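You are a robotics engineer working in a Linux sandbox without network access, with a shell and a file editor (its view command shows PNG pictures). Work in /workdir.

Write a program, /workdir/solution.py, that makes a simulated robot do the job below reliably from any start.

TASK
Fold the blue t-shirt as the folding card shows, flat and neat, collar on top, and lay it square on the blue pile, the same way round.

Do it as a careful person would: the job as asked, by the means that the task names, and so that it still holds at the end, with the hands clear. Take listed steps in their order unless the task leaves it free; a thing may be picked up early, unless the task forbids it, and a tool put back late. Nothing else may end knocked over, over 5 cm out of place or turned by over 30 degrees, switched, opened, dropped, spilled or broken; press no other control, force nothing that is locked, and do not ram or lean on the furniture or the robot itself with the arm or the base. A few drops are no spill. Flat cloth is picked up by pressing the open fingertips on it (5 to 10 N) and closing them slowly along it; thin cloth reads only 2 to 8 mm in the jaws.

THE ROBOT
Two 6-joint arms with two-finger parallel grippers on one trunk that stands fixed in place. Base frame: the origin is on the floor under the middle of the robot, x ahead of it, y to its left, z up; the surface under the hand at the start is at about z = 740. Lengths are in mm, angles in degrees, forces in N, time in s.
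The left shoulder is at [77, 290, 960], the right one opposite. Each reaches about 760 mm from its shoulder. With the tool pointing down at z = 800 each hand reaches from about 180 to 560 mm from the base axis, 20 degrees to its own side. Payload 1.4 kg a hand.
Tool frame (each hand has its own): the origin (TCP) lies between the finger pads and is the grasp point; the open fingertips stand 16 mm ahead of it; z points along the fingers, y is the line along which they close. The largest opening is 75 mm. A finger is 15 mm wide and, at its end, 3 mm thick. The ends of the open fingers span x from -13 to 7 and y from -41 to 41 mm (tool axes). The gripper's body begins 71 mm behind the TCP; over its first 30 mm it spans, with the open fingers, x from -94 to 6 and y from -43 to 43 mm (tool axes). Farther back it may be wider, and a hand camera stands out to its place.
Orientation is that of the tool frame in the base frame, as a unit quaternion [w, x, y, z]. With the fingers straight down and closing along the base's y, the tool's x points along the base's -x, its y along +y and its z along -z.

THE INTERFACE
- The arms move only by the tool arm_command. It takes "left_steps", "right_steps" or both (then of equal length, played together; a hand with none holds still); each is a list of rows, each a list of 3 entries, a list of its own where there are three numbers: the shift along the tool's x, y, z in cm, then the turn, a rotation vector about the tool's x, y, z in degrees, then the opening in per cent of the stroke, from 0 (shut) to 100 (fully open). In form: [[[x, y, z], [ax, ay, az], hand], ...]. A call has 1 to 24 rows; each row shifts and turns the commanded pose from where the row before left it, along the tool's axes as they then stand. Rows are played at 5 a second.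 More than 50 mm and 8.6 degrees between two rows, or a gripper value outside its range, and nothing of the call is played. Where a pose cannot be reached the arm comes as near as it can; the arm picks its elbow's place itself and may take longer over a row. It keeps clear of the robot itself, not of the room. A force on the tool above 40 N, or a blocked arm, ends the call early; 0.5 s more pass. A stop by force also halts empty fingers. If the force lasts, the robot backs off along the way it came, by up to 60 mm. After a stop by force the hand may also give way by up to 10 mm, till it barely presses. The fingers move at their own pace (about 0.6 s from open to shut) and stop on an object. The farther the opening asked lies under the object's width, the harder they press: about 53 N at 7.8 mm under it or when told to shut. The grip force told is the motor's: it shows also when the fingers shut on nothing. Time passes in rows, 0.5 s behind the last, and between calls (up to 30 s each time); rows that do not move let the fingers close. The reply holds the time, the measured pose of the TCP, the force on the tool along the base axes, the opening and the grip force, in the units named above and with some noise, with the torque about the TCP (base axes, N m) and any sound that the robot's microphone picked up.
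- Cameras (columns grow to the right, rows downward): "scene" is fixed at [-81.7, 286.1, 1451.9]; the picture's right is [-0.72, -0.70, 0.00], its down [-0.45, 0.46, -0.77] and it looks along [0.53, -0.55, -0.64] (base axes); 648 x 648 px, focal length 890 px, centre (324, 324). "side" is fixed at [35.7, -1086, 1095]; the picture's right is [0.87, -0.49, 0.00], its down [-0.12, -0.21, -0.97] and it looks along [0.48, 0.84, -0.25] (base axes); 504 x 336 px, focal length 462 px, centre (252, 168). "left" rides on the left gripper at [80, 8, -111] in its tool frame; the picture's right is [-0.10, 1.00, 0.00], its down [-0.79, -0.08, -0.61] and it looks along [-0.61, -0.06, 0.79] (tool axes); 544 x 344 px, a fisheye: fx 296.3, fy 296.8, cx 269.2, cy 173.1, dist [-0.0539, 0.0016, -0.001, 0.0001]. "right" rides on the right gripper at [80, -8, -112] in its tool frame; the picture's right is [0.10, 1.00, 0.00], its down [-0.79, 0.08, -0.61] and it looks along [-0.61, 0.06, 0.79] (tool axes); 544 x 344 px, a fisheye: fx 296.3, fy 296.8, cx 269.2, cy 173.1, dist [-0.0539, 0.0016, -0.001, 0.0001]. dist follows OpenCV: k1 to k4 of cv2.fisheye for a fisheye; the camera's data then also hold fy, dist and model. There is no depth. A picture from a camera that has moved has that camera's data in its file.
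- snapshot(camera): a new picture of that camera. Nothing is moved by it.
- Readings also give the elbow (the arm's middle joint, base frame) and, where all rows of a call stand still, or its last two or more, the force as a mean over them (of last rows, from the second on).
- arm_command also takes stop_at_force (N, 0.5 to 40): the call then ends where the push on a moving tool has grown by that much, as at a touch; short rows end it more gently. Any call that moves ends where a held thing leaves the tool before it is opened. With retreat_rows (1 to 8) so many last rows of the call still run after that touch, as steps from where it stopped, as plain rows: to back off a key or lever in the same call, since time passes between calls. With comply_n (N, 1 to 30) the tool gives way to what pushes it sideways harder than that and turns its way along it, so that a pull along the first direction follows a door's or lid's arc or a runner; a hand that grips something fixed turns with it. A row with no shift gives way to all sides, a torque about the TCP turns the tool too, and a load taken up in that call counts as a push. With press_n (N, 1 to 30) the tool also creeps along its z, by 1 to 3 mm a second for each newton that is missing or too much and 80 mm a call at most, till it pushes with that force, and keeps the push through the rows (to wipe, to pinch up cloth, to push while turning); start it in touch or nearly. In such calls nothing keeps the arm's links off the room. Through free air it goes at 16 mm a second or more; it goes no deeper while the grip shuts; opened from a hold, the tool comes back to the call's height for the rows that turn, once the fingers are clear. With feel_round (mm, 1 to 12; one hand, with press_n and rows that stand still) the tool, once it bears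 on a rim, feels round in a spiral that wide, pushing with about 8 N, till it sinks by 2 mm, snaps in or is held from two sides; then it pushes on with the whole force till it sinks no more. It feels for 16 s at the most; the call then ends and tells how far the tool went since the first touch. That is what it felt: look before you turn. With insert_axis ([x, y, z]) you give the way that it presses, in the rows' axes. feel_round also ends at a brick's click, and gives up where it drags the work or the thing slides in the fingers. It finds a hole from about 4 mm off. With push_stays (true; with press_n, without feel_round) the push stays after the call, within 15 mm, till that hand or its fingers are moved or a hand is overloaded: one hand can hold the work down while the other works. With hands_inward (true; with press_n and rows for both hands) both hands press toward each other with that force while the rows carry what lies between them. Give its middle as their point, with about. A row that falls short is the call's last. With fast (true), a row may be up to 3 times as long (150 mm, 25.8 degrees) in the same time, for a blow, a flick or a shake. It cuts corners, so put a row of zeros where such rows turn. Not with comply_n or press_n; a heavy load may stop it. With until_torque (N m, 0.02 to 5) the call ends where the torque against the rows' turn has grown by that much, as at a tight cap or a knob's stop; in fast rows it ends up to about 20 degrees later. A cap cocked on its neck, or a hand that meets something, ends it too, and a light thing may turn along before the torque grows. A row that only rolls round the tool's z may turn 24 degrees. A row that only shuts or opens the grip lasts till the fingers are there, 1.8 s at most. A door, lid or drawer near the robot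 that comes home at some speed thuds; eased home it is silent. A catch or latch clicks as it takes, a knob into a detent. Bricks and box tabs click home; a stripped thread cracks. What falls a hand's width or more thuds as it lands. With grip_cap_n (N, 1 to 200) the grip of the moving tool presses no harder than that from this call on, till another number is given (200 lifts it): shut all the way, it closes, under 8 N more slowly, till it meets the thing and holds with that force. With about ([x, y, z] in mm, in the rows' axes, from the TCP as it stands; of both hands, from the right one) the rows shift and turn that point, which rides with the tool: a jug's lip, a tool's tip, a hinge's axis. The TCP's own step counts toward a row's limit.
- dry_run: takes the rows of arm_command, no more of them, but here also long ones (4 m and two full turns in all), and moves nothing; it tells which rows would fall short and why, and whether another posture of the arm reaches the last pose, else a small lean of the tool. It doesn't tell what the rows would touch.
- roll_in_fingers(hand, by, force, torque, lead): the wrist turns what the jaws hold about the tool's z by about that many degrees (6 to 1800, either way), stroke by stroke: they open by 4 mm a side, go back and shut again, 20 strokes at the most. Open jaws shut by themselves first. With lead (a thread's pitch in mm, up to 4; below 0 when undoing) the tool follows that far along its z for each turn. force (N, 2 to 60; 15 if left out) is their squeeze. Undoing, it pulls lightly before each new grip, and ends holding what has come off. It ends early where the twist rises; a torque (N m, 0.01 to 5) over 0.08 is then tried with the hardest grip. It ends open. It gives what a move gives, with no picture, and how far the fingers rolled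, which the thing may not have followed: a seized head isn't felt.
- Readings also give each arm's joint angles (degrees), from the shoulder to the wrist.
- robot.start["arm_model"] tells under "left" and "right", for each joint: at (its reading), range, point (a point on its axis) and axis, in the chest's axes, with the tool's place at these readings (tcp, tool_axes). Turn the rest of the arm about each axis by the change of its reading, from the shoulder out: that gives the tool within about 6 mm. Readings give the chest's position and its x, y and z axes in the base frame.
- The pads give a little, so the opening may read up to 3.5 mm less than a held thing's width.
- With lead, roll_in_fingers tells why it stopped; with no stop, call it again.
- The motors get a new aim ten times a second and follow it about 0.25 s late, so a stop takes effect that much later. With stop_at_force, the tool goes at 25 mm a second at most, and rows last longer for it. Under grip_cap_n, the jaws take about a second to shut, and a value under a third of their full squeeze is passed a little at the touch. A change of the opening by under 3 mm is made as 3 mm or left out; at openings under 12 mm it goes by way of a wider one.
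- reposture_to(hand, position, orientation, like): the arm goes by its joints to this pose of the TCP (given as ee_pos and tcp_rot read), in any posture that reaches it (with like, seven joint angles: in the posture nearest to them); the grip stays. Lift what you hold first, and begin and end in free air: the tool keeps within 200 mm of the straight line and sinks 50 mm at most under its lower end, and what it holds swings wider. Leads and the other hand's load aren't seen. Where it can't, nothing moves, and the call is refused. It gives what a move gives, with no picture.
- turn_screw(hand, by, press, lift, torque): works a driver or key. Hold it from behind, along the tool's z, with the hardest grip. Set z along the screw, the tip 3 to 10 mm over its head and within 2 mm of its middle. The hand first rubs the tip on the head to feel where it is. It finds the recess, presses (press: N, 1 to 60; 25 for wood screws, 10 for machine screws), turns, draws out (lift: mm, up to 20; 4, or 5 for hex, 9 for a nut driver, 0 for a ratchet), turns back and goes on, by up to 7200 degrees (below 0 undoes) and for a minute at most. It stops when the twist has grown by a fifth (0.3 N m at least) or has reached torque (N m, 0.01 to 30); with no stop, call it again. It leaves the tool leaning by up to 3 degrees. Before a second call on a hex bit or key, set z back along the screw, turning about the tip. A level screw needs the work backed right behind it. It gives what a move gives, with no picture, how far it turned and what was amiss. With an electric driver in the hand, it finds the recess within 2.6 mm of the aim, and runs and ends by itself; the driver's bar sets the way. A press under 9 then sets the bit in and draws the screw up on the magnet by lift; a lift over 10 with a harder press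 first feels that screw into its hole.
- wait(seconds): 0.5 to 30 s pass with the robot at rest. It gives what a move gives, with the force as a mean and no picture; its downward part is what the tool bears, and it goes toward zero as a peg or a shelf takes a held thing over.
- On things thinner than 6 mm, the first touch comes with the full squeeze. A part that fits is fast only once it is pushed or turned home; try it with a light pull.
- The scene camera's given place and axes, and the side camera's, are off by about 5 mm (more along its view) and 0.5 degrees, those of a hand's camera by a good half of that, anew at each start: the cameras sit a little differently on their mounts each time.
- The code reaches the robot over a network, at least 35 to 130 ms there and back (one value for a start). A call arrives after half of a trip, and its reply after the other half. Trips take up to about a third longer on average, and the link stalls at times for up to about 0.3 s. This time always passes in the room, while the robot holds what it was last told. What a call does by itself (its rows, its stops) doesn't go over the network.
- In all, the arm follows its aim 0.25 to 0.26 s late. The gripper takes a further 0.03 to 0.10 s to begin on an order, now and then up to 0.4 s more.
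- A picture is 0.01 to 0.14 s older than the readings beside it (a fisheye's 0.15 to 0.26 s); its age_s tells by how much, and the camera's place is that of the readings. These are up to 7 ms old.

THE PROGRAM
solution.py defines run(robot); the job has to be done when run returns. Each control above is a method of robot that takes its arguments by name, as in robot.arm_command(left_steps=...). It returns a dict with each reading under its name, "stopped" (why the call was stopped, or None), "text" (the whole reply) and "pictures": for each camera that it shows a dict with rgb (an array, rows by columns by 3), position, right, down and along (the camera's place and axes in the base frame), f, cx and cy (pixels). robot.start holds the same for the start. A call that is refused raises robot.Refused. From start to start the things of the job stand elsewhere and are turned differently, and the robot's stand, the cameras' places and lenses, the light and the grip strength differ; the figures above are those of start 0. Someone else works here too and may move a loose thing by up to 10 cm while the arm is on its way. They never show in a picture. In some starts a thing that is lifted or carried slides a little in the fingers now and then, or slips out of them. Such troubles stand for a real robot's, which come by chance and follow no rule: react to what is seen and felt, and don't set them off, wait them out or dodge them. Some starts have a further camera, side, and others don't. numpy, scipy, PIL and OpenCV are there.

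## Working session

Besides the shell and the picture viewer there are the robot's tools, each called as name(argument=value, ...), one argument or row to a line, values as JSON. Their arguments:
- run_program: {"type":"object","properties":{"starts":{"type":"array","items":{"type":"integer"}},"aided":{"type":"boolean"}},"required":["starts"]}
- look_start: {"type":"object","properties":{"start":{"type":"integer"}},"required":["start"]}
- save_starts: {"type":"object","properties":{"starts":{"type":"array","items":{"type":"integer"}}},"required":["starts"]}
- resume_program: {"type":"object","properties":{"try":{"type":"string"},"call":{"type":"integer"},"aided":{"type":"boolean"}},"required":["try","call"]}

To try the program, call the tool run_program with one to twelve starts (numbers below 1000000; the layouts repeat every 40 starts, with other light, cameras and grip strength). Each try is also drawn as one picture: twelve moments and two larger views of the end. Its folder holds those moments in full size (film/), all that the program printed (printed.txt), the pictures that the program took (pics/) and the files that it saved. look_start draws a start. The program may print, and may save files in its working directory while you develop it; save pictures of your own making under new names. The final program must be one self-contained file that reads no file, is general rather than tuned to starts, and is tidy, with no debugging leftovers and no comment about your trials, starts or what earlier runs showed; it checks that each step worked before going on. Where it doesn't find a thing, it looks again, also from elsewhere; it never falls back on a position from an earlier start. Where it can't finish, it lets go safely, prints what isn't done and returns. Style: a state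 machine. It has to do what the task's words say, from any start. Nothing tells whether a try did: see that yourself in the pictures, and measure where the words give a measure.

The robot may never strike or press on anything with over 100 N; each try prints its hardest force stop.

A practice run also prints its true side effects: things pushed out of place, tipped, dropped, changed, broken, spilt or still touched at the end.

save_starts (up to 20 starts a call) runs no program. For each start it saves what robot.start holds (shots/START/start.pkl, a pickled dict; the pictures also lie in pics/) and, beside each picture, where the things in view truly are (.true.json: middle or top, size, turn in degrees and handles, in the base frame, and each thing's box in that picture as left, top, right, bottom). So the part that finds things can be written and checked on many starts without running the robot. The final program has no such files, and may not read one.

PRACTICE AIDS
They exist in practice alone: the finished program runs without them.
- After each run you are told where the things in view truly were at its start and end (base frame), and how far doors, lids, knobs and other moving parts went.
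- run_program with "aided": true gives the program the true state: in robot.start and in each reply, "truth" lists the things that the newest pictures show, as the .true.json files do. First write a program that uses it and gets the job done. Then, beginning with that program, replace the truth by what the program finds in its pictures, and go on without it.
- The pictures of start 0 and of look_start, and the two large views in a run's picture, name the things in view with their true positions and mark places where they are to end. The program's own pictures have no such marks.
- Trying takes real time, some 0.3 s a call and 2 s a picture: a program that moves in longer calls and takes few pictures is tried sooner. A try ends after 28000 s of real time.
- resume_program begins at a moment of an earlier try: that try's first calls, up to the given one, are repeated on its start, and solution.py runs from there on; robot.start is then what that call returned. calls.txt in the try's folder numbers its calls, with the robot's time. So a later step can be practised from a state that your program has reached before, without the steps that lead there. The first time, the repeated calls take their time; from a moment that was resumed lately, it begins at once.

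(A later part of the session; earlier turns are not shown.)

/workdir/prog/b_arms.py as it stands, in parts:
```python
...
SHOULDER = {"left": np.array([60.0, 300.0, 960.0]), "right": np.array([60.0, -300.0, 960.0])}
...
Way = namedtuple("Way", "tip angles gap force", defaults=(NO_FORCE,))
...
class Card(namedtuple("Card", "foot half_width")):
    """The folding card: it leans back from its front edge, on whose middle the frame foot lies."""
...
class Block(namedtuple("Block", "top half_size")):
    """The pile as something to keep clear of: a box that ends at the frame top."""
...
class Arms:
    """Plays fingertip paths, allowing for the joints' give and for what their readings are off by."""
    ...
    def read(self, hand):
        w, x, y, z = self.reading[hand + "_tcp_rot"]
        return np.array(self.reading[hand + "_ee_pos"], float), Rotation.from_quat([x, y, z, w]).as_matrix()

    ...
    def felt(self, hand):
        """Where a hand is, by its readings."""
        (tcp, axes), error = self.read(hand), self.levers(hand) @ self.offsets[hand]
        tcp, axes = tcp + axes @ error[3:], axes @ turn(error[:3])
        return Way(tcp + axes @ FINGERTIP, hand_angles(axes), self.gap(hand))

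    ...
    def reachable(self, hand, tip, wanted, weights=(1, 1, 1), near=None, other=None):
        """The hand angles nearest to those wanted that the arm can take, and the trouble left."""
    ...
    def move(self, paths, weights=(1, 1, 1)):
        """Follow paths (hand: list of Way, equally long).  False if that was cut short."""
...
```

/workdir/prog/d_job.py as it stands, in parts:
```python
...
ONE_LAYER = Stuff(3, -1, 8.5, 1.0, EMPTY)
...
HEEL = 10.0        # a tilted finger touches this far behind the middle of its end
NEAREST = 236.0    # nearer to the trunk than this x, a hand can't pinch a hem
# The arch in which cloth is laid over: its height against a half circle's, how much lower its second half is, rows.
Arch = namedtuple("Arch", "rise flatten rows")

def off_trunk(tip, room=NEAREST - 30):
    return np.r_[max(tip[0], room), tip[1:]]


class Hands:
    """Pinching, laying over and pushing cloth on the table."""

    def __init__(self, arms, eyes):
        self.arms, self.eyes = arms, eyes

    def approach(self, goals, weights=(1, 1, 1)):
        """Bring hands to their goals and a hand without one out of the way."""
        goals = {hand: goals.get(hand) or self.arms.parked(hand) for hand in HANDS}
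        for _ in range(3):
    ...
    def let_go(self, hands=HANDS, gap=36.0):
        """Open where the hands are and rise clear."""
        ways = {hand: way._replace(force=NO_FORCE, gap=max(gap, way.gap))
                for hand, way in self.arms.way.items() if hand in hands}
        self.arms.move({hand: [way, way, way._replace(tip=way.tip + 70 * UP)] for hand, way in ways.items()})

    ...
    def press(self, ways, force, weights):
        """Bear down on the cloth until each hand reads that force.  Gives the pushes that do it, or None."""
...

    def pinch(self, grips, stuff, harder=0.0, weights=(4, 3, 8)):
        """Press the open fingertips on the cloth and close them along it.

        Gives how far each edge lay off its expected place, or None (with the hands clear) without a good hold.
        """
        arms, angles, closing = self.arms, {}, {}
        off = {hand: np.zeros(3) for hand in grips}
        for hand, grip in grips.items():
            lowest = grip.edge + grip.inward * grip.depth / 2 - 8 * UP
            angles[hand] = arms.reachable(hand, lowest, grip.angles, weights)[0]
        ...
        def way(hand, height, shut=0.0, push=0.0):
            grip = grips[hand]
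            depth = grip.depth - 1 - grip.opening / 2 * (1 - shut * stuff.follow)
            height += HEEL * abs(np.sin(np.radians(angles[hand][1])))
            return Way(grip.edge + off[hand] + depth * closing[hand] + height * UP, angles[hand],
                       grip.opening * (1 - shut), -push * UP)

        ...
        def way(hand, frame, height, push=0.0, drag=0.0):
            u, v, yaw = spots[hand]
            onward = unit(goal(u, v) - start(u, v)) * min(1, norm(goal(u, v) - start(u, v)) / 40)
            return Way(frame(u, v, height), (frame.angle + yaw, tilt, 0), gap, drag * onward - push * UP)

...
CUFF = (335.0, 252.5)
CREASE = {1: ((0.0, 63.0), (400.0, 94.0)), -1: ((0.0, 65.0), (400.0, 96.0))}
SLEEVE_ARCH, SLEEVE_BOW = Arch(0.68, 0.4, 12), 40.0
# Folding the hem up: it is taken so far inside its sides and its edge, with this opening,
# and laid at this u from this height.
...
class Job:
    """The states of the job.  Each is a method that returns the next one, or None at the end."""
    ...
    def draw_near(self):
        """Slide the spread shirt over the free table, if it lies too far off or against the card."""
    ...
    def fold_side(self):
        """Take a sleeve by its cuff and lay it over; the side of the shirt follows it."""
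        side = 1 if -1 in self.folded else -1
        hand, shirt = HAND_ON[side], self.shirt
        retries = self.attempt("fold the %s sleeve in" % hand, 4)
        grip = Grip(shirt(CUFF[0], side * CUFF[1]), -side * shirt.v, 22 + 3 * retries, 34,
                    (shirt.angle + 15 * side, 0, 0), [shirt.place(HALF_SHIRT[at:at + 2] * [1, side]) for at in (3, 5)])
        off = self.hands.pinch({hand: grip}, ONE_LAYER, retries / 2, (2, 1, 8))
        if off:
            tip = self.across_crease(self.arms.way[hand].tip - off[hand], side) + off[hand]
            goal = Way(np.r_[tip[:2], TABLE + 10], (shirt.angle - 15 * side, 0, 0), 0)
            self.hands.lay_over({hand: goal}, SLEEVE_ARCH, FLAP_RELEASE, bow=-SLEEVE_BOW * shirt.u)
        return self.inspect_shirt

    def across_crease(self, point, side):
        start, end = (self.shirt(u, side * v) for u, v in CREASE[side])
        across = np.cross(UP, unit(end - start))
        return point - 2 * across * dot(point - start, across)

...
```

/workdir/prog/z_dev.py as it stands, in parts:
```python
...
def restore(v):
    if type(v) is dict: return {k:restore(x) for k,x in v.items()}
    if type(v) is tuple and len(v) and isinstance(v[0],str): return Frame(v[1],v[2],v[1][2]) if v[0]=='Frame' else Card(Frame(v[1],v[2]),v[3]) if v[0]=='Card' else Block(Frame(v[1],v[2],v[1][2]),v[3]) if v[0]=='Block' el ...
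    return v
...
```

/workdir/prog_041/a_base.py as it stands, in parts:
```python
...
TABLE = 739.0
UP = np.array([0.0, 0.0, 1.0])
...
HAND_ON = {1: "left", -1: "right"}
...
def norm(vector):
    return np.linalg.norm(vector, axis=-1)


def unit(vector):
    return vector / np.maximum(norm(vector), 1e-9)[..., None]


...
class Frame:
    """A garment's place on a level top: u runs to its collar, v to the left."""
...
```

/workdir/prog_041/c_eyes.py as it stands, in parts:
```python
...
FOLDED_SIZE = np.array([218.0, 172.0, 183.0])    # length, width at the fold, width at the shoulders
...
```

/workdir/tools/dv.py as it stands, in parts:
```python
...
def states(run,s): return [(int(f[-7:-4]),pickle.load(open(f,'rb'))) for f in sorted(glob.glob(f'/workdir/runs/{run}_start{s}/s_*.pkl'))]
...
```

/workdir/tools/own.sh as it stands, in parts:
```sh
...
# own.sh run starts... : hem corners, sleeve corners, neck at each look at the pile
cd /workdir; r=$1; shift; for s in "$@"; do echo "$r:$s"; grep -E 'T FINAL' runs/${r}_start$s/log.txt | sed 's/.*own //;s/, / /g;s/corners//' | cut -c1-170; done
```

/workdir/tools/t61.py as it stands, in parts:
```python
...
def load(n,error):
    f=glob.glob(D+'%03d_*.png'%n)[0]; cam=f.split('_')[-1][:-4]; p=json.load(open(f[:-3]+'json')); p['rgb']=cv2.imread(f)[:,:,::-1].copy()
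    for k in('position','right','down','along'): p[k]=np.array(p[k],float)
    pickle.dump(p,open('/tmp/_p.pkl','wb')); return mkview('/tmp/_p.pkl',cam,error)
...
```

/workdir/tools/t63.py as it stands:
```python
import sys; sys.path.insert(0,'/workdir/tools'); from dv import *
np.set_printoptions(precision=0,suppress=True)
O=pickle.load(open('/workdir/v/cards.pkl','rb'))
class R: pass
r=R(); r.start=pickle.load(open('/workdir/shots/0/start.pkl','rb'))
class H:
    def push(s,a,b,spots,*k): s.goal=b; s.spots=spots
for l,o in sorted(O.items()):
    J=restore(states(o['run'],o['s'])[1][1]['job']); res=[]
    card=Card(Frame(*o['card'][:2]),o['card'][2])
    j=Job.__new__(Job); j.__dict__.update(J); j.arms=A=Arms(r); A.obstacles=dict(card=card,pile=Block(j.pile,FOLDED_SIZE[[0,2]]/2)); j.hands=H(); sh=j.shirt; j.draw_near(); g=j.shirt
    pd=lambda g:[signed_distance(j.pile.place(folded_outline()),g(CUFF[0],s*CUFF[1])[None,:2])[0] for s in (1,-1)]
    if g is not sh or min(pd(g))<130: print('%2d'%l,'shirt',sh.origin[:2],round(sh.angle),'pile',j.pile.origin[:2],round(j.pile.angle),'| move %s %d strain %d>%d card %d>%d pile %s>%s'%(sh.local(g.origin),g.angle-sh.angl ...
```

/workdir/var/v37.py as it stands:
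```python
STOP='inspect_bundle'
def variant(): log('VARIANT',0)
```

```bash
cd /workdir; python3 - <<'EOF'
p='prog/d_job.py'; s=open(p).read()
def rep(a,b,n=1):
    global s
    assert s.count(a)==n,(a,s.count(a)); s=s.replace(a,b)
rep('''NEAREST = 236.0    # nearer to the trunk than this x, a hand can't pinch a hem
''','''NEAREST = 236.0    # nearer to the trunk than this x, a hand can't pinch a hem
FARTHEST = 706.0   # farther from its shoulder than this, a hand lies too flat to let go of cloth
''')
rep('''    return np.r_[max(tip[0], room), tip[1:]]
''','''    return np.r_[max(tip[0], room), tip[1:]]


def within_reach(hand, tip):
    out = (tip - SHOULDER[hand]) * [1, 1, 0]
    return tip - unit(out) * max(norm(out) - FARTHEST, 0)


def heel_height(angles):
    """How far over a surface the fingertips' middle is when a tilted hand touches it."""
    return HEEL * abs(np.sin(np.radians(angles[1])))
''')
rep("            height += HEEL * abs(np.sin(np.radians(angles[hand][1])))\n","            height += heel_height(angles[hand])\n")
rep('''    def pinch(self, grips, stuff, harder=0.0, weights=(4, 3, 8)):
''','''    def sound(self, hand, grip, weights):
        """Touch the cloth at a grip.  Gives how much higher than expected the hand meets it."""
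        angles = self.arms.reachable(hand, grip.edge - 8 * UP, grip.angles, weights)[0]
        down, near, above = (Way(grip.edge + (heel_height(angles) + height) * UP, angles, grip.opening)
                             for height in (ONE_LAYER.pressed, 25, 80))
        self.approach({hand: above}, weights)
        touched = self.arms.move({hand: [near] * 2}, weights) and self.press({hand: down}, ONE_LAYER.force, weights)
        height = self.arms.felt(hand).tip[2] - down.tip[2] if touched else 0.0
        self.let_go([hand])
        return np.clip(height, -18, 18)

    def pinch(self, grips, stuff, harder=0.0, weights=(4, 3, 8)):
''')
rep('''        off = self.hands.pinch({hand: grip}, ONE_LAYER, retries / 2, (2, 1, 8))
        if off:
            tip = self.across_crease(self.arms.way[hand].tip - off[hand], side) + off[hand]
            goal = Way(np.r_[tip[:2], TABLE + 10], (shirt.angle - 15 * side, 0, 0), 0)
''','''        if norm((grip.edge - SHOULDER[hand])[:2]) > FAR_CUFF:
            grip = grip._replace(edge=grip.edge + self.hands.sound(hand, grip, SLEEVE_WEIGHTS) * UP)
        off = self.hands.pinch({hand: grip}, ONE_LAYER, retries / 2, SLEEVE_WEIGHTS)
        if off:
            tip = within_reach(hand, self.across_crease(self.arms.way[hand].tip - off[hand], side) + off[hand])
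            goal = Way(np.r_[tip[:2], grip.edge[2] + 10], (shirt.angle - 15 * side, 0, 0), 0)
''')
rep("retries / 2, (2, 1, 8))","retries / 2, SLEEVE_WEIGHTS)")
rep('''SLEEVE_ARCH, SLEEVE_BOW = Arch(0.68, 0.4, 12), 40.0
''','''SLEEVE_ARCH, SLEEVE_BOW, SLEEVE_WEIGHTS = Arch(0.68, 0.4, 12), 40.0, (2, 1, 8)
# A hand sees a cuff farther off than this at such a slant that it has to know its height by touch.
FAR_CUFF = 560.0
''')
open(p,'w').write(s)
EOF
cat > tools/t67.py <<'EOF'
import sys; sys.path.insert(0,'/workdir/tools'); from dv import *
O=pickle.load(open('/workdir/v/cards.pkl','rb'))
class R: pass
r=R(); r.start=pickle.load(open('/workdir/shots/0/start.pkl','rb'))
class H:
    def push(s,a,b,spots,*k): pass
out=[]
for l,o in sorted(O.items()):
    J=restore(states(o['run'],o['s'])[1][1]['job']); card=Card(Frame(*o['card'][:2]),o['card'][2])
    j=Job.__new__(Job); j.__dict__.update(J); j.arms=A=Arms(r); A.obstacles=dict(card=card,pile=Block(j.pile,FOLDED_SIZE[[0,2]]/2)); j.hands=H(); j.draw_near(); g=j.shirt
    c=[norm((g(CUFF[0],s*CUFF[1])-SHOULDER[HAND_ON[s]])[:2]) for s in(-1,1)]; t=[norm((j.across_crease(g(CUFF[0],s*231.5),s)-SHOULDER[HAND_ON[s]])[:2]) for s in(-1,1)]
    if max(c)>545 or max(t)>675: out.append('%d: cuff %d %d target %d %d'%(l,*c,*t))
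print('\n'.join(out))
EOF
python3 tools/t67.py; tools/mk.sh var/v37.py
```

```text
1: cuff 547 520 target 689 618
2: cuff 614 512 target 718 638
6: cuff 545 471 target 660 605
9: cuff 431 555 target 597 641
16: cuff 558 535 target 651 680
18: cuff 520 558 target 654 664
19: cuff 532 493 target 676 594
21: cuff 560 510 target 658 653
22: cuff 557 428 target 662 574
32: cuff 571 527 target 701 633
36: cuff 551 456 target 649 609
```

run_program(
  starts=[442,482,522,472,501],
  aided=true,
)

```text
start 442: the program ran to its end; ended at 144 s after 80 calls; force stops 0; side effects: none; picture: runs/046_start442/film.png
truly, at the start (base frame, mm): blue t-shirt middle [554.0, 82.0, 742.0], its own corners (two of the hem, then the upper outer ends) [[314.0, -73.0, 742.0], [331.0, 260.0, 742.0], [682.0, 328.0, 743.0], [656.0, -176.0, 743.0]], the middle of its top edge [757.0, 71.0, 742.0], 100% lying open; folded blue t-shirt middle [461.0, -295.0, 792.0], turned -86.0 degrees; folded blue t-shirt middle [474.0, -292.0, 771.0], turned -85.0 degrees; folded blue t-shirt middle [467.0, -289.0, 750.0], turned -88.0 degrees
truly, at the end (base frame, mm): blue t-shirt middle [526.0, 69.0, 755.0], its own corners (two of the hem, then the upper outer ends) [[647.0, 101.0, 750.0], [577.0, 146.0, 768.0], [573.0, 21.0, 757.0], [532.0, 103.0, 753.0]], the middle of its top edge [632.0, 91.0, 742.0], 25% lying open; folded blue t-shirt middle [461.0, -295.0, 792.0], turned -86.0 degrees; folded blue t-shirt middle [474.0, -292.0, 771.0], turned -85.0 degrees; folded blue t-shirt middle [467.0, -289.0, 750.0], turned -88.0 degrees

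start 482: the program ran to its end; ended at 192 s after 112 calls; force stops 0; side effects: none; picture: runs/046_start482/film.png
truly, at the start (base frame, mm): blue t-shirt middle [554.0, 82.0, 742.0], its own corners (two of the hem, then the upper outer ends) [[314.0, -73.0, 742.0], [331.0, 260.0, 742.0], [682.0, 328.0, 743.0], [656.0, -176.0, 743.0]], the middle of its top edge [757.0, 71.0, 742.0], 100% lying open; folded blue t-shirt middle [461.0, -295.0, 792.0], turned -86.0 degrees; folded blue t-shirt middle [474.0, -292.0, 771.0], turned -85.0 degrees; folded blue t-shirt middle [467.0, -289.0, 750.0], turned -88.0 degrees
truly, at the end (base frame, mm): blue t-shirt middle [516.0, 85.0, 755.0], its own corners (two of the hem, then the upper outer ends) [[644.0, 78.0, 749.0], [544.0, 141.0, 791.0], [566.0, 49.0, 751.0], [534.0, 92.0, 755.0]], the middle of its top edge [628.0, 106.0, 742.0], 26% lying open; folded blue t-shirt middle [461.0, -295.0, 792.0], turned -86.0 degrees; folded blue t-shirt middle [474.0, -292.0, 771.0], turned -85.0 degrees; folded blue t-shirt middle [467.0, -289.0, 750.0], turned -88.0 degrees

start 522: the program ran to its end; ended at 144 s after 82 calls; force stops 0; side effects: none; picture: runs/046_start522/film.png
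truly, at the start (base frame, mm): blue t-shirt middle [554.0, 81.0, 742.0], its own corners (two of the hem, then the upper outer ends) [[314.0, -73.0, 742.0], [331.0, 260.0, 742.0], [682.0, 328.0, 743.0], [656.0, -176.0, 743.0]], the middle of its top edge [757.0, 71.0, 742.0], 100% lying open; folded blue t-shirt middle [461.0, -295.0, 792.0], turned -86.0 degrees; folded blue t-shirt middle [474.0, -292.0, 771.0], turned -85.0 degrees; folded blue t-shirt middle [467.0, -290.0, 750.0], turned -88.0 degrees
truly, at the end (base frame, mm): blue t-shirt middle [516.0, 67.0, 756.0], its own corners (two of the hem, then the upper outer ends) [[567.0, 37.0, 797.0], [551.0, 149.0, 772.0], [574.0, 22.0, 749.0], [526.0, 103.0, 752.0]], the middle of its top edge [619.0, 100.0, 742.0], 24% lying open; folded blue t-shirt middle [461.0, -295.0, 792.0], turned -86.0 degrees; folded blue t-shirt middle [474.0, -292.0, 771.0], turned -85.0 degrees; folded blue t-shirt middle [467.0, -290.0, 750.0], turned -88.0 degrees

start 472: the program ran to its end; ended at 156 s after 95 calls; force stops 1, the hardest at 40 N; side effects: none; picture: runs/046_start472/film.png
truly, at the start (base frame, mm): blue t-shirt middle [536.0, 72.0, 742.0], its own corners (two of the hem, then the upper outer ends) [[332.0, -127.0, 742.0], [282.0, 202.0, 742.0], [612.0, 338.0, 743.0], [687.0, -161.0, 743.0]], the middle of its top edge [737.0, 102.0, 742.0], 100% lying open; folded blue t-shirt middle [420.0, -295.0, 792.0], turned -108.0 degrees; folded blue t-shirt middle [428.0, -303.0, 771.0], turned -107.0 degrees; folded blue t-shirt middle [424.0, -294.0, 750.0], turned -110.0 degrees
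truly, at the end (base frame, mm): blue t-shirt middle [497.0, 58.0, 742.0], its own corners (two of the hem, then the upper outer ends) [[277.0, -121.0, 742.0], [258.0, 207.0, 744.0], [597.0, 317.0, 743.0], [626.0, -186.0, 741.0]], the middle of its top edge [699.0, 70.0, 742.0], 100% lying open; folded blue t-shirt middle [420.0, -295.0, 792.0], turned -108.0 degrees; folded blue t-shirt middle [428.0, -303.0, 771.0], turned -107.0 degrees; folded blue t-shirt middle [424.0, -294.0, 750.0], turned -110.0 degrees

start 501: the program ran to its end; ended at 113 s after 66 calls; force stops 0; side effects: none; picture: runs/046_start501/film.png
truly, at the start (base frame, mm): blue t-shirt middle [515.0, 16.0, 742.0], its own corners (two of the hem, then the upper outer ends) [[301.0, -172.0, 742.0], [268.0, 159.0, 742.0], [604.0, 279.0, 743.0], [654.0, -223.0, 743.0]], the middle of its top edge [717.0, 36.0, 742.0], 100% lying open; folded blue t-shirt middle [439.0, -420.0, 792.0], turned -76.0 degrees; folded blue t-shirt middle [451.0, -416.0, 771.0], turned -74.0 degrees; folded blue t-shirt middle [444.0, -411.0, 750.0], turned -77.0 degrees
truly, at the end (base frame, mm): blue t-shirt middle [525.0, 24.0, 753.0], its own corners (two of the hem, then the upper outer ends) [[625.0, -15.0, 761.0], [627.0, 90.0, 767.0], [554.0, -44.0, 753.0], [555.0, 81.0, 752.0]], the middle of its top edge [630.0, 28.0, 742.0], 24% lying open; folded blue t-shirt middle [439.0, -420.0, 792.0], turned -76.0 degrees; folded blue t-shirt middle [451.0, -416.0, 771.0], turned -74.0 degrees; folded blue t-shirt middle [444.0, -411.0, 750.0], turned -77.0 degrees
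```

```bash
cd /workdir; sed -n '/== draw_near/,$p' runs/046_start472/log.txt | grep -v search | cut -c1-190 | head -60
```

```text
== draw_near call 8 t11 real39
 #9 travel t19 | r [358 -87 812] A[68 0 0] e[-3 -2 -2] r[0 -0 0] F[-3 -3 -0] g61.2 | l [323 170 812] A[-52 0 0] e[2 2 -1] r[-0 0 -0] F[-2 2 1] g60.0 
 #10 push t20 | r [358 -87 747] A[68 0 0] e[-7 -4 -3] r[-1 -1 1] F[0 0 1] g61.2 | l [323 170 747] A[-52 0 0] e[-7 6 -2] r[1 -2 -1] F[1 0 1] g60.0 
 #11 bear t22 | r [358 -87 738] A[68 0 0] e[-1 2 -4] r[-1 0 -0] F[-1 -1 4] g61.2 | l [323 170 738] A[-52 0 0] e[-3 4 5] r[1 -1 0] F[-1 -1 10] g59.7 
 #12 bear t24 | r [358 -87 738] A[68 0 0] e[-1 1 -4] r[-1 0 -0] F[-2 -1 4] g57.8 | l [323 170 738] A[-52 0 0] e[-3 5 5] r[1 -1 0] F[-2 -0 5] g60.0 
 #13 push t27 | r [309 -80 738] A[64 0 0] e[-6 -0 -2] r[-1 -1 1] F[4 2 2] g57.8 | l [292 179 738] A[-56 0 0] e[-7 10 6] r[-0 -2 0] F[4 -2 -1] g60.0 
 #14 push t28 | r [309 -80 738] A[64 0 0] e[-6 -2 -2] r[-1 -1 1] F[2 0 2] g57.8 | l [292 179 738] A[-56 0 0] e[-2 1 9] r[-1 -2 0] F[-2 3 1] g60.0 
 #15 let_go t30 | r [309 -80 808] A[64 0 0] e[5 2 4] r[-1 0 -0] F[-0 1 -0] g60.8 | l [292 179 808] A[-56 0 0] e[10 -7 3] r[-1 0 1] F[1 1 -2] g60.0 
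== inspect_shirt call 15 t30 real284
 #16 travel t34 | r [290 -75 939] A[0 0 0] e[-2 -3 -4] r[0 -1 -1] F[0 -1 -2] g73.7 | l [290 195 939] A[0 0 0] e[-1 3 -2] r[0 0 1] F[-0 0 -2] g74.9 
 shirt [270.6 45.4] 2.6 () {1: array([92., 92]), -1: array([92., 92])} None
 T inspect_shirt own [[-1, -166, 3], [-5, 162, 5], [338, 257, 4], [345, -247, 4]] neck [429, 6, 3] corners [[-1, -166], [345, -247], [338, 257], [-5, 162]] top 10
== fold_side call 19 t34 real297
 #20 travel t40 | r [617 -192 826] A[-34 43 0] e[-1 4 -1] r[-0 -0 1] F[-8 -3 -1] g34.2 | l [300 330 910] A[0 0 0] e[1 3 -2] r[-1 -0 1] F[0 -1 1] g74.9 
 #21 sound t41 | r [617 -192 771] A[-34 43 0] e[3 2 -3] r[-0 -0 0] F[-0 2 2] g34.2 
 #22 bear t43 | r [617 -192 745] A[-34 43 0] e[-7 -1 -9] r[-1 -1 -1] F[-4 -1 3] g34.2 
 #23 bear t44 | r [617 -192 745] A[-34 43 0] e[-7 -1 -11] r[-0 -1 -1] F[-4 -2 6] g34.2 
 #24 bear t46 | r [617 -192 745] A[-34 43 0] e[-8 -0 -12] r[-0 -2 -1] F[-4 -1 8] g34.2 
 #25 let_go t48 | r [617 -192 815] A[-34 43 0] e[4 0 -1] r[-1 0 1] F[0 0 -2] g37.2 
 #26 travel t49 | r [619 -189 813] A[-39 38 0] e[1 0 1] r[-0 0 1] F[-8 -2 0] g34.2 
 #27 look t50 | r [619 -189 756] A[-39 38 0] e[2 2 -4] r[-0 -0 1] F[1 1 2] g34.2 
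 shift right [1.6 -16.7 0 ]
 #29 lower t51 | r [621 -205 750] A[-39 40 0] e[-1 -3 -8] r[1 -1 -1] F[7 3 -2] g34.2 
 #30 bear t53 | r [621 -205 732] A[-44 43 2] e[-4 -2 1] r[0 -0 -1] F[-7 -3 5] g34.2 
 #31 bear t55 | r [621 -205 732] A[-47 43 0] e[-4 -1 -1] r[-0 -1 -0] F[-7 -4 7] g33.8 
 #32 close t58 | r [631 -192 732] A[-46 44 0] e[-10 -8 -0] r[0 -0 -3] F[4 3 8] g0.0 
 #33 let_go t60 | r [631 -192 802] A[-46 44 0] e[6 -3 -3] r[0 1 -0] F[1 -0 -1] g36.1 
== inspect_shirt call 33 t60 real539
 #34 travel t63 | r [291 -81 939] A[0 0 0] e[0 -2 -4] r[1 -1 -1] F[-1 0 -1] g74.9 | l [291 189 939] A[0 0 0] e[-1 4 -4] r[1 -0 1] F[-3 2 -1] g74.9 
 shirt [269.3 43.7] 2.5 () {1: array([92., 92]), -1: array([92., 92])} None
 T inspect_shirt own [[0, -165, 3], [-4, 164, 5], [339, 259, 4], [346, -246, 2]] neck [430, 7, 3] corners [[0, -165], [346, -246], [339, 259], [-4, 164]] top 10
== fold_side call 37 t63 real554
 #38 travel t69 | r [615 -194 826] A[-29 42 2] e[1 1 1] r[-0 -0 1] F[-5 -2 1] g33.1 | l [300 330 910] A[0 0 0] e[2 3 -3] r[-1 0 1] F[-0 -0 2] g74.9 
 #39 sound t70 | r [615 -194 771] A[-29 42 2] e[-1 0 -3] r[-0 -0 -0] F[-0 -1 1] g33.1 
 #40 bear t72 | r [615 -194 745] A[-29 42 2] e[-8 -2 -9] r[-0 -1 -1] F[-2 -0 2] g33.1 
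 #41 bear t73 | r [615 -194 745] A[-29 42 2] e[-9 -2 -11] r[-0 -2 -1] F[-3 -1 6] g33.1 
 #42 bear t74 | r [615 -194 745] A[-29 42 2] e[-9 -1 -12] r[-0 -2 -1] F[-3 -1 9] g33.1 
 #43 let_go t76 | r [615 -194 815] A[-29 42 2] e[3 -1 1] r[-1 1 1] F[1 -1 -1] g36.1 
 #44 travel t78 | r [619 -188 813] A[-30 39 0] e[-1 -4 -1] r[-1 0 -0] F[-6 -3 0] g33.1 
 #45 look t79 | r [619 -188 756] A[-30 39 0] e[-3 -3 -3] r[-1 -0 -0] F[0 0 0] g33.1 
 shift right [8 -10.9 0 ]
 #47 lower t80 | r [627 -199 750] A[-30 48 0] e[-0 1 -9] r[0 -1 -1] F[5 2 -1] g33.1 
 #48 bear t82 | r [627 -199 732] A[-52 43 2] e[12 6 3] r[1 0 2] F[-4 -3 2] g33.1 
 #49 bear t84 | r [627 -199 732] A[-52 43 2] e[7 4 -0] r[-1 -0 1] F[-5 -4 5] g33.1 
 #50 bear t86 | r [627 -199 732] A[-52 43 2] e[7 6 -3] r[-0 -0 1] F[-5 -2 10] g33.1 
 #51 close t90 | r [635 -184 732] A[-47 43 0] e[1 -6 -1] r[-1 1 -2] F[-7 -6 11] g0.0 
 #52 let_go t91 | r [635 -184 802] A[-47 43 2] e[7 -0 -5] r[1 0 -0] F[1 -1 -1] g36.1 
== inspect_shirt call 52 t91 real808
 #53 travel t94 | r [289 -82 939] A[0 0 0] e[-1 -3 -5] r[1 -1 -1] F[1 0 -1] g74.9 | l [289 188 939] A[0 0 0] e[-2 3 -3] r[1 -1 1] F[-4 2 -2] g74.9 
 shirt [268.8 43.7] 2.6 () {1: array([92., 92]), -1: array([92., 92])} None
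 T inspect_shirt own [[1, -165, 3], [-3, 164, 5], [340, 258, 4], [346, -246, 2]] neck [431, 7, 3] corners [[1, -165], [346, -246], [340, 258], [-3, 164]] top 10
== fold_side call 56 t94 real818
 #57 travel t100 | r [615 -193 826] A[-29 42 2] e[1 -2 -1] r[-0 -0 0] F[-7 -1 0] g33.1 | l [300 330 910] A[0 0 0] e[1 2 -4] r[-1 -0 1] F[-1 -1 0] g74.9 
 #58 sound t101 | r [615 -193 771] A[-29 42 2] e[0 -2 -5] r[-0 -1 -0] F[0 0 1] g33.1 
 #59 bear t103 | r [615 -193 745] A[-29 42 2] e[-6 -2 -8] r[-0 -2 -1] F[0 -1 2] g33.1 
 #60 bear t104 | r [615 -193 745] A[-29 42 2] e[-7 -1 -11] r[-0 -2 -1] F[0 -1 5] g33.1 
 #61 bear t106 | r [615 -193 745] A[-29 42 2] e[-7 -1 -13] r[-0 -2 -1] F[-4 -2 11] g33.1 
 #62 let_go t108 | r [615 -193 815] A[-29 42 2] e[8 1 2] r[-0 1 1] F[0 0 -1] g35.7 
 #63 travel t109 | r [621 -185 812] A[-38 36 0] e[-1 -3 1] r[-1 -1 0] F[-10 -5 -0] g33.1 
 #64 look t111 | r [621 -185 755] A[-38 38 0] e[1 -2 -3] r[-1 -1 1] F[1 -0 1] g33.1 
```

```bash
cd /workdir; for s in 442 482 522 501; do echo "--- $s"; egrep '^ shirt \[|T inspect_shirt|lay_over|^== (tuck|make)|shift|GIVEUP| close ' runs/046_start$s/log.txt | sed 's/corners.*top/top/;s/array//g' | cut -c1-170; done
```

```text
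--- 442
 shirt [332.9 105.5] -2.3 () {} None
 shirt [285.9 31.2] 11.5 () {1: ([92., 92]), -1: ([92., 92])} None
 T inspect_shirt own [[-12, -170, 3], [-10, 155, 3], [336, 239, 3], [330, -264, 3]] neck [422, -14, 3] top 8
 shift right [-3.5 19.2 0 ]
 #31 close t57 | r [661 -109 753] A[-0 37 0] e[11 5 0] r[-2 1 -0] F[-3 -1 7] g3.8 
 #32 lay_over t61 | r [604 150 758] A[22 52 20] e[6 1 5] r[-1 1 -1] F[-7 -5 3] g3.8 
 shirt [307.1 26 ] 14.9 (-1,) {1: ([92., 92]), -1: ([115.6, 67.1])} [17.2 -110.1]
 T inspect_shirt own [[-18, -103, 8], [-10, 159, 3], [338, 235, 3], [317, 46, 17]] neck [415, -11, 3] top 29
== tuck_in call 37 t67 real741
 #43 close t78 | r [347 -57 738] A[15 0 0] e[2 1 11] r[-0 0 1] F[-2 -3 7] g4.5 
 #44 lay_over t80 | r [338 -10 748] A[15 0 0] e[1 -1 5] r[-1 -0 -0] F[-3 -4 5] g4.5 
 shirt [306.1 25.2] 15.5 (-1,) {1: ([92., 92]), -1: ([69.2, 102.6])} None
 T inspect_shirt own [[-2, -18, 10], [-13, 154, 3], [333, 236, 3], [315, 43, 16]] neck [415, -17, 3] top 31
 shift left [-14.2 -2.9 0 ]
 #57 close t101 | l [558 337 739] A[31 7 0] e[-6 5 -9] r[1 -2 0] F[-8 1 8] g2.7 
 #58 lay_over t105 | l [655 70 749] A[1 33 -16] e[-0 -3 6] r[0 0 0] F[-3 0 2] g2.6 
 shirt [308.9 25.6] 15.9 (1, -1) {1: ([76.8, 89.7]), -1: ([83.5, 83.7])} None
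 T inspect_shirt own [[-5, -19, 10], [3, 55, 11], [348, -74, 18], [317, 18, 21]] neck [411, -13, 3] top 31
 shift left [-1.7 -10.4 0 ]
 shift right [-4.7 14.8 0 ]
 #72 close t131 | r [352 -16 743] A[107 28 0] e[3 9 10] r[-0 1 -1] F[-4 -2 8] g4.2 | l [320 83 743] A[-74 31 0] e[-2 -2 -1] r[-1 -0 -1] F[-4 0 6] g4.3 
 #76 lay_over t137 | r [596 56 772] A[105 31 -25] e[2 -2 -3] r[0 -1 1] F[1 1 0] g4.0 | l [567 156 772] A[-74 31 15] e[-3 -3 -1] r[-1 -0 -1] F[1 -0 1] g4.2 
--- 482
 shirt [333.2 105.2] -2.3 () {} None
 shirt [286.8 32.3] 12.3 () {1: ([92., 92]), -1: ([92., 92])} None
 T inspect_shirt own [[-14, -173, 3], [-12, 153, 3], [335, 238, 3], [330, -266, 3]] neck [422, -14, 3] top 8
 shift right [3.1 20.4 0 ]
 #31 close t55 | r [672 -102 755] A[-2 41 0] e[8 -0 0] r[-2 1 -0] F[-3 -2 7] g2.9 
 #32 lay_over t59 | r [603 151 761] A[25 53 18] e[8 1 6] r[-1 1 -0] F[-6 -6 2] g2.9 
 shirt [310.7 22.3] 17.7 (-1,) {1: ([92., 92]), -1: ([121 , 63.2])} [34.8 -118.5]
 T inspect_shirt own [[-22, -108, 13], [-11, 159, 3], [336, 232, 2], [312, 22, 36]] neck [414, -3, 3] top 39
== tuck_in call 37 t65 real690
 #43 close t78 | r [374 -61 738] A[18 0 0] e[1 -0 12] r[-1 0 0] F[-2 -3 7] g5.0 
 #44 lay_over t80 | r [360 -1 748] A[18 0 0] e[1 -2 6] r[-1 0 -0] F[-3 -4 5] g3.4 
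 shirt [312.7 23.5] 18.1 (-1,) {1: ([92., 92]), -1: ([72.2, 85.7])} None
 T inspect_shirt own [[-10, -14, 18], [-16, 154, 3], [333, 230, 3], [307, 15, 36]] neck [408, -20, 3] top 39
 shift left [-16.2 -4.4 0 ]
 #57 close t99 | l [548 346 739] A[33 6 0] e[-6 7 -6] r[1 -1 2] F[-7 2 6] g1.5 
 #58 lay_over t103 | l [657 83 749] A[4 32 -16] e[2 3 7] r[1 0 0] F[1 0 2] g1.5 
 shirt [310.9 42.3] 15.1 (1, -1) {1: ([88.2, 92.7]), -1: ([72.3, 97.3])} None
 T inspect_shirt own [[-11, -34, 18], [-4, 53, 7], [349, -58, 16], [318, -14, 19]] neck [405, -18, 3] top 38
 shift left [6.4 -21.6 0 ]
 shift right [-0.9 12.7 0 ]
 #73 close t129 | r [355 8 743] A[105 30 0] e[0 9 11] r[-1 2 -0] F[-4 -3 8] g2.2 | l [328 99 743] A[-75 30 0] e[-3 -4 1] r[-1 0 -1] F[-4 0 6] g3.1 
 shirt [316.3 35.9] 17.3 (1, -1) {1: ([87.2, 94.3]), -1: ([88.4, 87.4])} None
 T inspect_shirt own [[-12, -14, 21], [-8, 55, 7], [327, -64, 23], [305, -14, 20]] neck [398, -25, 3] top 36
 shift left [5.1 -11.5 0 ]
 shift right [1.4 0.4 0 ]
 #88 close t153 | r [369 -25 743] A[107 30 0] e[-4 -1 7] r[0 -0 0] F[-4 -4 9] g0.0 | l [330 102 743] A[-73 30 0] e[-6 -7 0] r[-1 1 -2] F[-4 2 7] g5.5 
 shirt [314.2 37 ] 15.6 (1, -1) {1: ([84 , 105.8]), -1: ([60.5, 104.4])} None
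 T inspect_shirt own [[-10, -18, 21], [-6, 48, 7], [329, -56, 23], [306, -7, 21]] neck [400, -15, 3] top 36
 shift left [7.4 -9.9 0 ]
 shift right [-0.4 5.1 0 ]
 #104 close t179 | r [356 7 744] A[106 35 0] e[-2 -2 8] r[-1 -0 1] F[-4 -3 9] g2.1 | l [333 102 744] A[-74 35 0] e[-3 -6 -2] r[-1 1 -2] F[-4 -0 8] g2.4 
 #108 lay_over t185 | r [595 65 772] A[104 35 -25] e[-2 -1 -2] r[-0 -0 1] F[0 -1 1] g2.1 | l [569 160 772] A[-74 35 15] e[-4 -3 -1] r[-1 -0 -1] F[0 -0 1] g2.2 
--- 522
 shirt [334.6 103.5] -1.1 () {} None
 shirt [285.5 33.5] 11.1 () {1: ([92., 92]), -1: ([92., 92])} None
 T inspect_shirt own [[-23, -168, 3], [-10, 159, 3], [336, 235, 3], [320, -268, 4]] neck [416, -19, 3] top 8
 shift right [0.1 9.3 0 ]
 #31 close t57 | r [664 -119 747] A[-1 37 0] e[8 -1 1] r[-1 1 -1] F[-4 -2 7] g2.6 
 #32 lay_over t61 | r [610 143 752] A[15 50 26] e[6 1 5] r[-0 1 -0] F[-5 -3 3] g2.3 
 shirt [304.4 21.9] 14.5 (-1,) {1: ([92., 92]), -1: ([106 , 78.6])} None
 T inspect_shirt own [[-26, -67, 10], [-10, 165, 3], [336, 235, 2], [315, 39, 20]] neck [411, -15, 3] top 30
 shift left [-9.4 -2.4 0 ]
 #45 close t81 | l [566 330 739] A[30 8 0] e[-8 3 -12] r[1 -2 1] F[-8 2 8] g2.0 
 #46 lay_over t85 | l [659 61 749] A[3 35 -15] e[-2 3 3] r[1 -0 0] F[-2 1 1] g2.0 
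 shirt [303.2 14.7] 15.9 (1, -1) {1: ([75.8, 91.1]), -1: ([96.7, 81.5])} None
 T inspect_shirt own [[-23, -58, 11], [10, 53, 7], [355, -77, 19], [330, 14, 17]] neck [415, -16, 3] top 31
 shift left [4.9 -11.6 0 ]
 shift right [0.3 2.7 0 ]
 #59 close t107 | r [355 -51 741] A[108 19 0] e[2 3 6] r[0 0 -1] F[-5 -2 6] g2.0 | l [321 70 743] A[-74 30 0] e[-3 -2 -2] r[-1 -0 -1] F[-4 2 9] g3.2 
 shirt [311.8 7.6] 16.6 (1, -1) {1: ([79.1, 94.5]), -1: ([91.6, 80.6])} None
 T inspect_shirt own [[-23, -51, 23], [8, 58, 7], [333, -71, 19], [311, 21, 17]] neck [398, -11, 3] top 31
 shift left [-0.1 -12 0 ]
 shift right [-2.7 3.9 0 ]
 #74 close t131 | r [361 -53 741] A[106 18 0] e[3 3 5] r[0 -0 -0] F[-5 -3 8] g1.8 | l [323 66 743] A[-73 30 0] e[-3 -0 -3] r[-0 -1 -1] F[-4 1 8] g4.2 
 #78 lay_over t137 | r [598 35 772] A[107 30 -24] e[3 0 0] r[-0 -1 0] F[1 1 2] g1.8 | l [562 155 772] A[-73 30 15] e[-4 0 -1] r[-1 -0 -1] F[1 -1 2] g3.9 
--- 501
 shirt [297.7 2.1] 5.3 () {} None
 shirt [257.7 -2.1] 7.0 () {1: ([92., 92]), -1: ([92., 92])} None
 T inspect_shirt own [[-13, -174, 3], [-15, 155, 3], [329, 243, 3], [334, -260, 3]] neck [419, -7, 3] top 8
 shift right [2.2 9.9 0 ]
 #31 close t52 | r [626 -181 746] A[-8 25 0] e[1 -4 -0] r[-1 -0 -1] F[-7 -3 8] g3.4 
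 #32 lay_over t56 | r [613 100 753] A[21 47 12] e[3 -2 3] r[0 0 -1] F[-7 -5 3] g3.4 
 shirt [268.5 -10.9] 7.7 (-1,) {1: ([92., 92]), -1: ([56.8, 75.8])} None
 T inspect_shirt own [[6, -52, 16], [-14, 158, 4], [330, 244, 2], [352, 78, 14]] neck [420, -5, 3] top 29
 shift left [-12.2 5.5 0 ]
 #44 close t75 | l [563 270 739] A[23 8 0] e[-3 8 -5] r[1 -1 0] F[-7 2 8] g2.3 
 #45 lay_over t78 | l [622 -8 749] A[-4 34 -16] e[-2 3 0] r[0 -1 1] F[-5 4 1] g2.2 
 shirt [265.9 5.3] 6.8 (1, -1) {1: ([77.6, 84.8]), -1: ([74.1, 81.6])} None
 T inspect_shirt own [[7, -69, 15], [-7, 54, 8], [342, -73, 17], [349, 52, 22]] neck [419, -7, 3] top 29
 shift left [8.4 -15.6 0 ]
 shift right [-0.1 -3.5 0 ]
 #58 close t100 | r [304 -53 743] A[97 33 0] e[7 11 3] r[1 1 -1] F[-4 -1 9] g5.0 | l [298 56 743] A[-83 33 0] e[-5 -6 -0] r[-1 0 -2] F[-4 2 10] g5.6 
 #62 lay_over t106 | r [586 -10 772] A[97 33 -15] e[-5 0 -2] r[1 -0 1] F[-0 1 2] g4.9 | l [573 98 772] A[-83 33 15] e[-3 -3 -1] r[-1 0 -1] F[0 -1 2] g2.9 
```

```bash
cd /workdir; sed -n '/#64 look/,$p' runs/046_start472/log.txt | grep -v search | cut -c1-170 | egrep -v 'T inspect|travel' | head -36; python3 - <<'EOF'
import cv2,glob,numpy as np,pickle
ims=[]
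for s in (442,482,522,501):
    f=sorted(glob.glob('/workdir/runs/046_start%d/p_end_scene*.pkl'%s))[-1]; p=pickle.load(open(f,'rb')); t=p['truth']['shirt']; c=np.array(t['centre'],float)-p['position']; A=np.array([p['right'],p['down'],p['along']]); q=A@c; x,y=int(p['cx']+p['f']*q[0]/q[2]),int(p['cy']+p['f']*q[1]/q[2])
    im=np.pad(p['rgb'][:,:,::-1],((200,200),(200,200),(0,0)))[y+200-130:y+200+130,x+200-150:x+200+150].astype(np.float32); ims.append(np.clip(im*min(2.5,200/np.percentile(im.max(2),85)),0,255).astype(np.uint8))
cv2.imwrite('/workdir/v/b046.png',np.hstack(ims))
EOF
```

```text
 #64 look t111 | r [621 -185 755] A[-38 38 0] e[1 -2 -3] r[-1 -1 1] F[1 -0 1] g33.1 
 shift right [5.1 -13.9 0 ]
 ! stopped in row 3 (right hand): the force on the tool passed its limit at 40 N (the readings are from after the stop); the commanded pose is now the measured one
 #66 lower t112 | r [617 -199 735] A[-38 41 -2] e[0 0 0] r[0 0 0] F[-2 -0 -1] g33.1 CUT
 #67 let_go t114 | r [617 -199 805] A[-38 41 -2] e[8 4 2] r[0 1 1] F[0 1 -1] g35.7 
== inspect_shirt call 67 t114 real978
 #69 recover_aim t118 | r [289 -82 939] A[0 0 0] e[0 -0 3] r[1 -0 1] F[2 -0 -0] g74.9 
 shirt [271.2 45.3] 2.5 () {1: array([92., 92]), -1: array([92., 92])} None
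== fold_side call 72 t118 real990
 #74 sound t125 | r [617 -192 771] A[-34 43 0] e[-1 -3 -4] r[-1 -0 0] F[1 0 1] g33.8 
 #75 bear t127 | r [617 -192 745] A[-34 43 0] e[-7 -4 -5] r[-1 -1 -0] F[0 1 3] g33.8 
 #76 bear t128 | r [617 -192 745] A[-34 43 0] e[-9 -4 -11] r[-1 -1 -1] F[-2 -1 5] g33.8 
 #77 bear t130 | r [617 -192 745] A[-34 43 0] e[-9 -3 -13] r[-1 -2 -0] F[-5 -1 9] g33.8 
 #78 let_go t132 | r [617 -192 815] A[-34 43 0] e[5 -2 6] r[-2 1 1] F[-0 -0 -2] g36.9 
 #80 look t134 | r [624 -182 755] A[-33 40 -2] e[-2 -4 -3] r[-1 -1 0] F[-1 -1 1] g33.8 
 shift right [10.6 -18.2 0 ]
 #82 lower t136 | r [635 -200 749] A[-42 50 -2] e[4 2 6] r[-1 0 1] F[-7 -4 2] g33.8 
 #83 bear t138 | r [635 -200 731] A[-40 46 -2] e[-0 -1 2] r[-2 1 -1] F[-1 2 4] g33.8 
 #84 bear t139 | r [635 -200 731] A[-44 46 -2] e[-2 1 -0] r[-1 -1 0] F[-6 -2 7] g33.8 
 #85 bear t141 | r [635 -200 731] A[-44 46 -2] e[-3 2 -1] r[-1 -1 -0] F[-2 -1 9] g33.8 
 #86 close t144 | r [644 -186 731] A[-45 45 -2] e[2 2 -2] r[-1 0 -0] F[-7 -2 8] g0.0 
 #87 let_go t146 | r [644 -186 801] A[-44 46 0] e[7 -1 10] r[-0 1 0] F[4 2 2] g36.1 
== inspect_shirt call 87 t146 real1199
 shirt [269.3 44.3] 2.6 () {1: array([92., 92]), -1: array([92., 92])} None
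== fold_side call 91 t149 real1209
GIVEUP could not fold the right sleeve in
 #92 let_go t153 | r [291 -81 1009] A[0 2 2] e[0 -0 2] r[0 -0 0] F[0 0 -1] g74.9 | l [291 189 1009] A[0 6 -2] e[-1 -2 5] r[1 1 0] F[-0 -0 -1] g74.9 
END t156 real1215 ['fold the sides in', 'fold the hem up', 'lay the shirt on the pile']
```

View /workdir/v/b046.png

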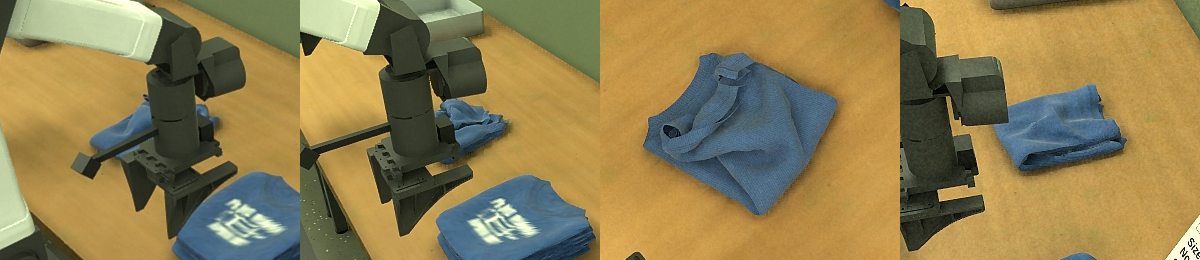

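```bash
cd /workdir; grep -B1 recover_aim runs/046_start472/log.txt | cut -c1-120; python3 - <<'EOF'
p='prog/d_job.py'; s=open(p).read()
def rep(a,b,n=1):
    global s
    assert s.count(a)==n,(a,s.count(a)); s=s.replace(a,b)
a=s.index("    def sound(self"); b=s.index("    def pinch(self"); s=s[:a]+s[b:]
a=s.index("def heel_height"); b=s.index("class Hands:"); s=s[:a]+s[b:]
rep("            height += heel_height(angles[hand])\n","            height += HEEL * abs(np.sin(np.radians(angles[hand][1])))\n")
rep('''        if norm((grip.edge - SHOULDER[hand])[:2]) > FAR_CUFF:
            grip = grip._replace(edge=grip.edge + self.hands.sound(hand, grip, SLEEVE_WEIGHTS) * UP)
''','')
rep("grip.edge[2] + 10]","TABLE + 10]")
rep('''# A hand sees a cuff farther off than this at such a slant that it has to know its height by touch.
FAR_CUFF = 560.0
''','')
rep("FARTHEST = 706.0","FARTHEST = 730.0")
open(p,'w').write(s)
EOF
for t in 55 62 68 74; do sed -i "s/np.maximum((50, [0-9]*) - self.cuff_room/np.maximum((50, $t) - self.cuff_room/" prog/d_job.py; echo "target $t"; python3 tools/t63.py | egrep '^ ?(1|2|5|32) ' | sed 's/shirt.*| //' > /tmp/a; python3 tools/t64.py | egrep '^ ?(1|2|5|32) ' | sed 's/.*strain [-0-9]*//' > /tmp/b; paste /tmp/a /tmp/b; done
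```

```text
 #68 travel t117 | r [289 -82 939] A[0 0 0] e[0 -0 3] r[1 -0 1] F[2 2 -0] g74.9 | l [289 188 939] A[0 0 0] e[-2 -1 -0] r
 #69 recover_aim t118 | r [289 -82 939] A[0 0 0] e[0 -0 3] r[1 -0 1] F[2 -0 -0] g74.9 
target 55
 1 move [-73. -98.] -4 strain 149>20 card 71>135 pile [686. 220.]>[555.  70.]	 [-15.  15.   0.] ball 37 (#11) finger 7 ball 25 (#11) finger 15
 2 move [-58. -52.] 8 strain 104>47 card 101>116 pile [545. 101.]>[527.  77.]	 [-28.  32.  -2.] ball 35 (#9) finger 13 ball 12 (#9) finger 16
 5 move [-71.  -2.] -8 strain 77>-4 card 32>57 pile [623. 195.]>[564.  79.]	 [-15.  14.   0.] ball 42 (#11) finger 14 ball 32 (#9) finger 24
32 move [-57.  28.] -8 strain 69>14 card 49>40 pile [569. 162.]>[539.  70.]	 [-20.  25.   0.] ball 31 (#11) finger 4 ball 16 (#11) finger 11
target 62
 1 move [-83. -98.] 0 strain 149>23 card 71>131 pile [686. 220.]>[576.  92.]	 [-15.  18.   0.] ball 50 (#11) finger 23 ball 40 (#11) finger 35
 2 move [-48. -62.] 8 strain 104>48 card 101>103 pile [545. 101.]>[517.  81.]	 [-34.  38.  -3.] ball 31 (#9) finger 14 ball 10 (#9) finger 18
 5 move [-71.  -2.] -8 strain 77>-4 card 32>57 pile [623. 195.]>[564.  79.]	 [-15.  14.   0.] ball 42 (#11) finger 14 ball 32 (#9) finger 24
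32 move [-55.  38.] -8 strain 69>21 card 49>50 pile [569. 162.]>[549.  77.]	 [-15.  25.   0.] ball 37 (#11) finger 11 ball 23 (#11) finger 19
target 68
 1 move [-83. -98.] 0 strain 149>23 card 71>131 pile [686. 220.]>[576.  92.]	 [-15.  18.   0.] ball 50 (#11) finger 23 ball 40 (#11) finger 35
 2 move [-48. -62.] 8 strain 104>48 card 101>103 pile [545. 101.]>[517.  81.]	 [-34.  38.  -3.] ball 31 (#9) finger 14 ball 10 (#9) finger 18
 5 move [-79.   9.] -8 strain 77>-5 card 32>66 pile [623. 195.]>[572.  80.]	 [-15.  10.   0.] ball 40 (#11) finger 13 ball 31 (#11) finger 26
32 move [-55.  38.] -8 strain 69>21 card 49>50 pile [569. 162.]>[549.  77.]	 [-15.  25.   0.] ball 37 (#11) finger 11 ball 23 (#11) finger 19
target 74
 1 move [-83. -98.] 0 strain 149>23 card 71>131 pile [686. 220.]>[576.  92.]	 [-15.  18.   0.] ball 50 (#11) finger 23 ball 40 (#11) finger 35
 2 move [-47. -82.] 12 strain 104>48 card 101>97 pile [545. 101.]>[517.  96.]	 [-24.  33.   2.] ball 33 (#0) finger 34 ball 14 (#9) finger 40
 5 move [-79.   9.] -8 strain 77>-5 card 32>66 pile [623. 195.]>[572.  80.]	 [-15.  10.   0.] ball 40 (#11) finger 13 ball 31 (#11) finger 26
32 move [-55.  38.] -8 strain 69>21 card 49>50 pile [569. 162.]>[549.  77.]	 [-15.  25.   0.] ball 37 (#11) finger 11 ball 23 (#11) finger 19
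```

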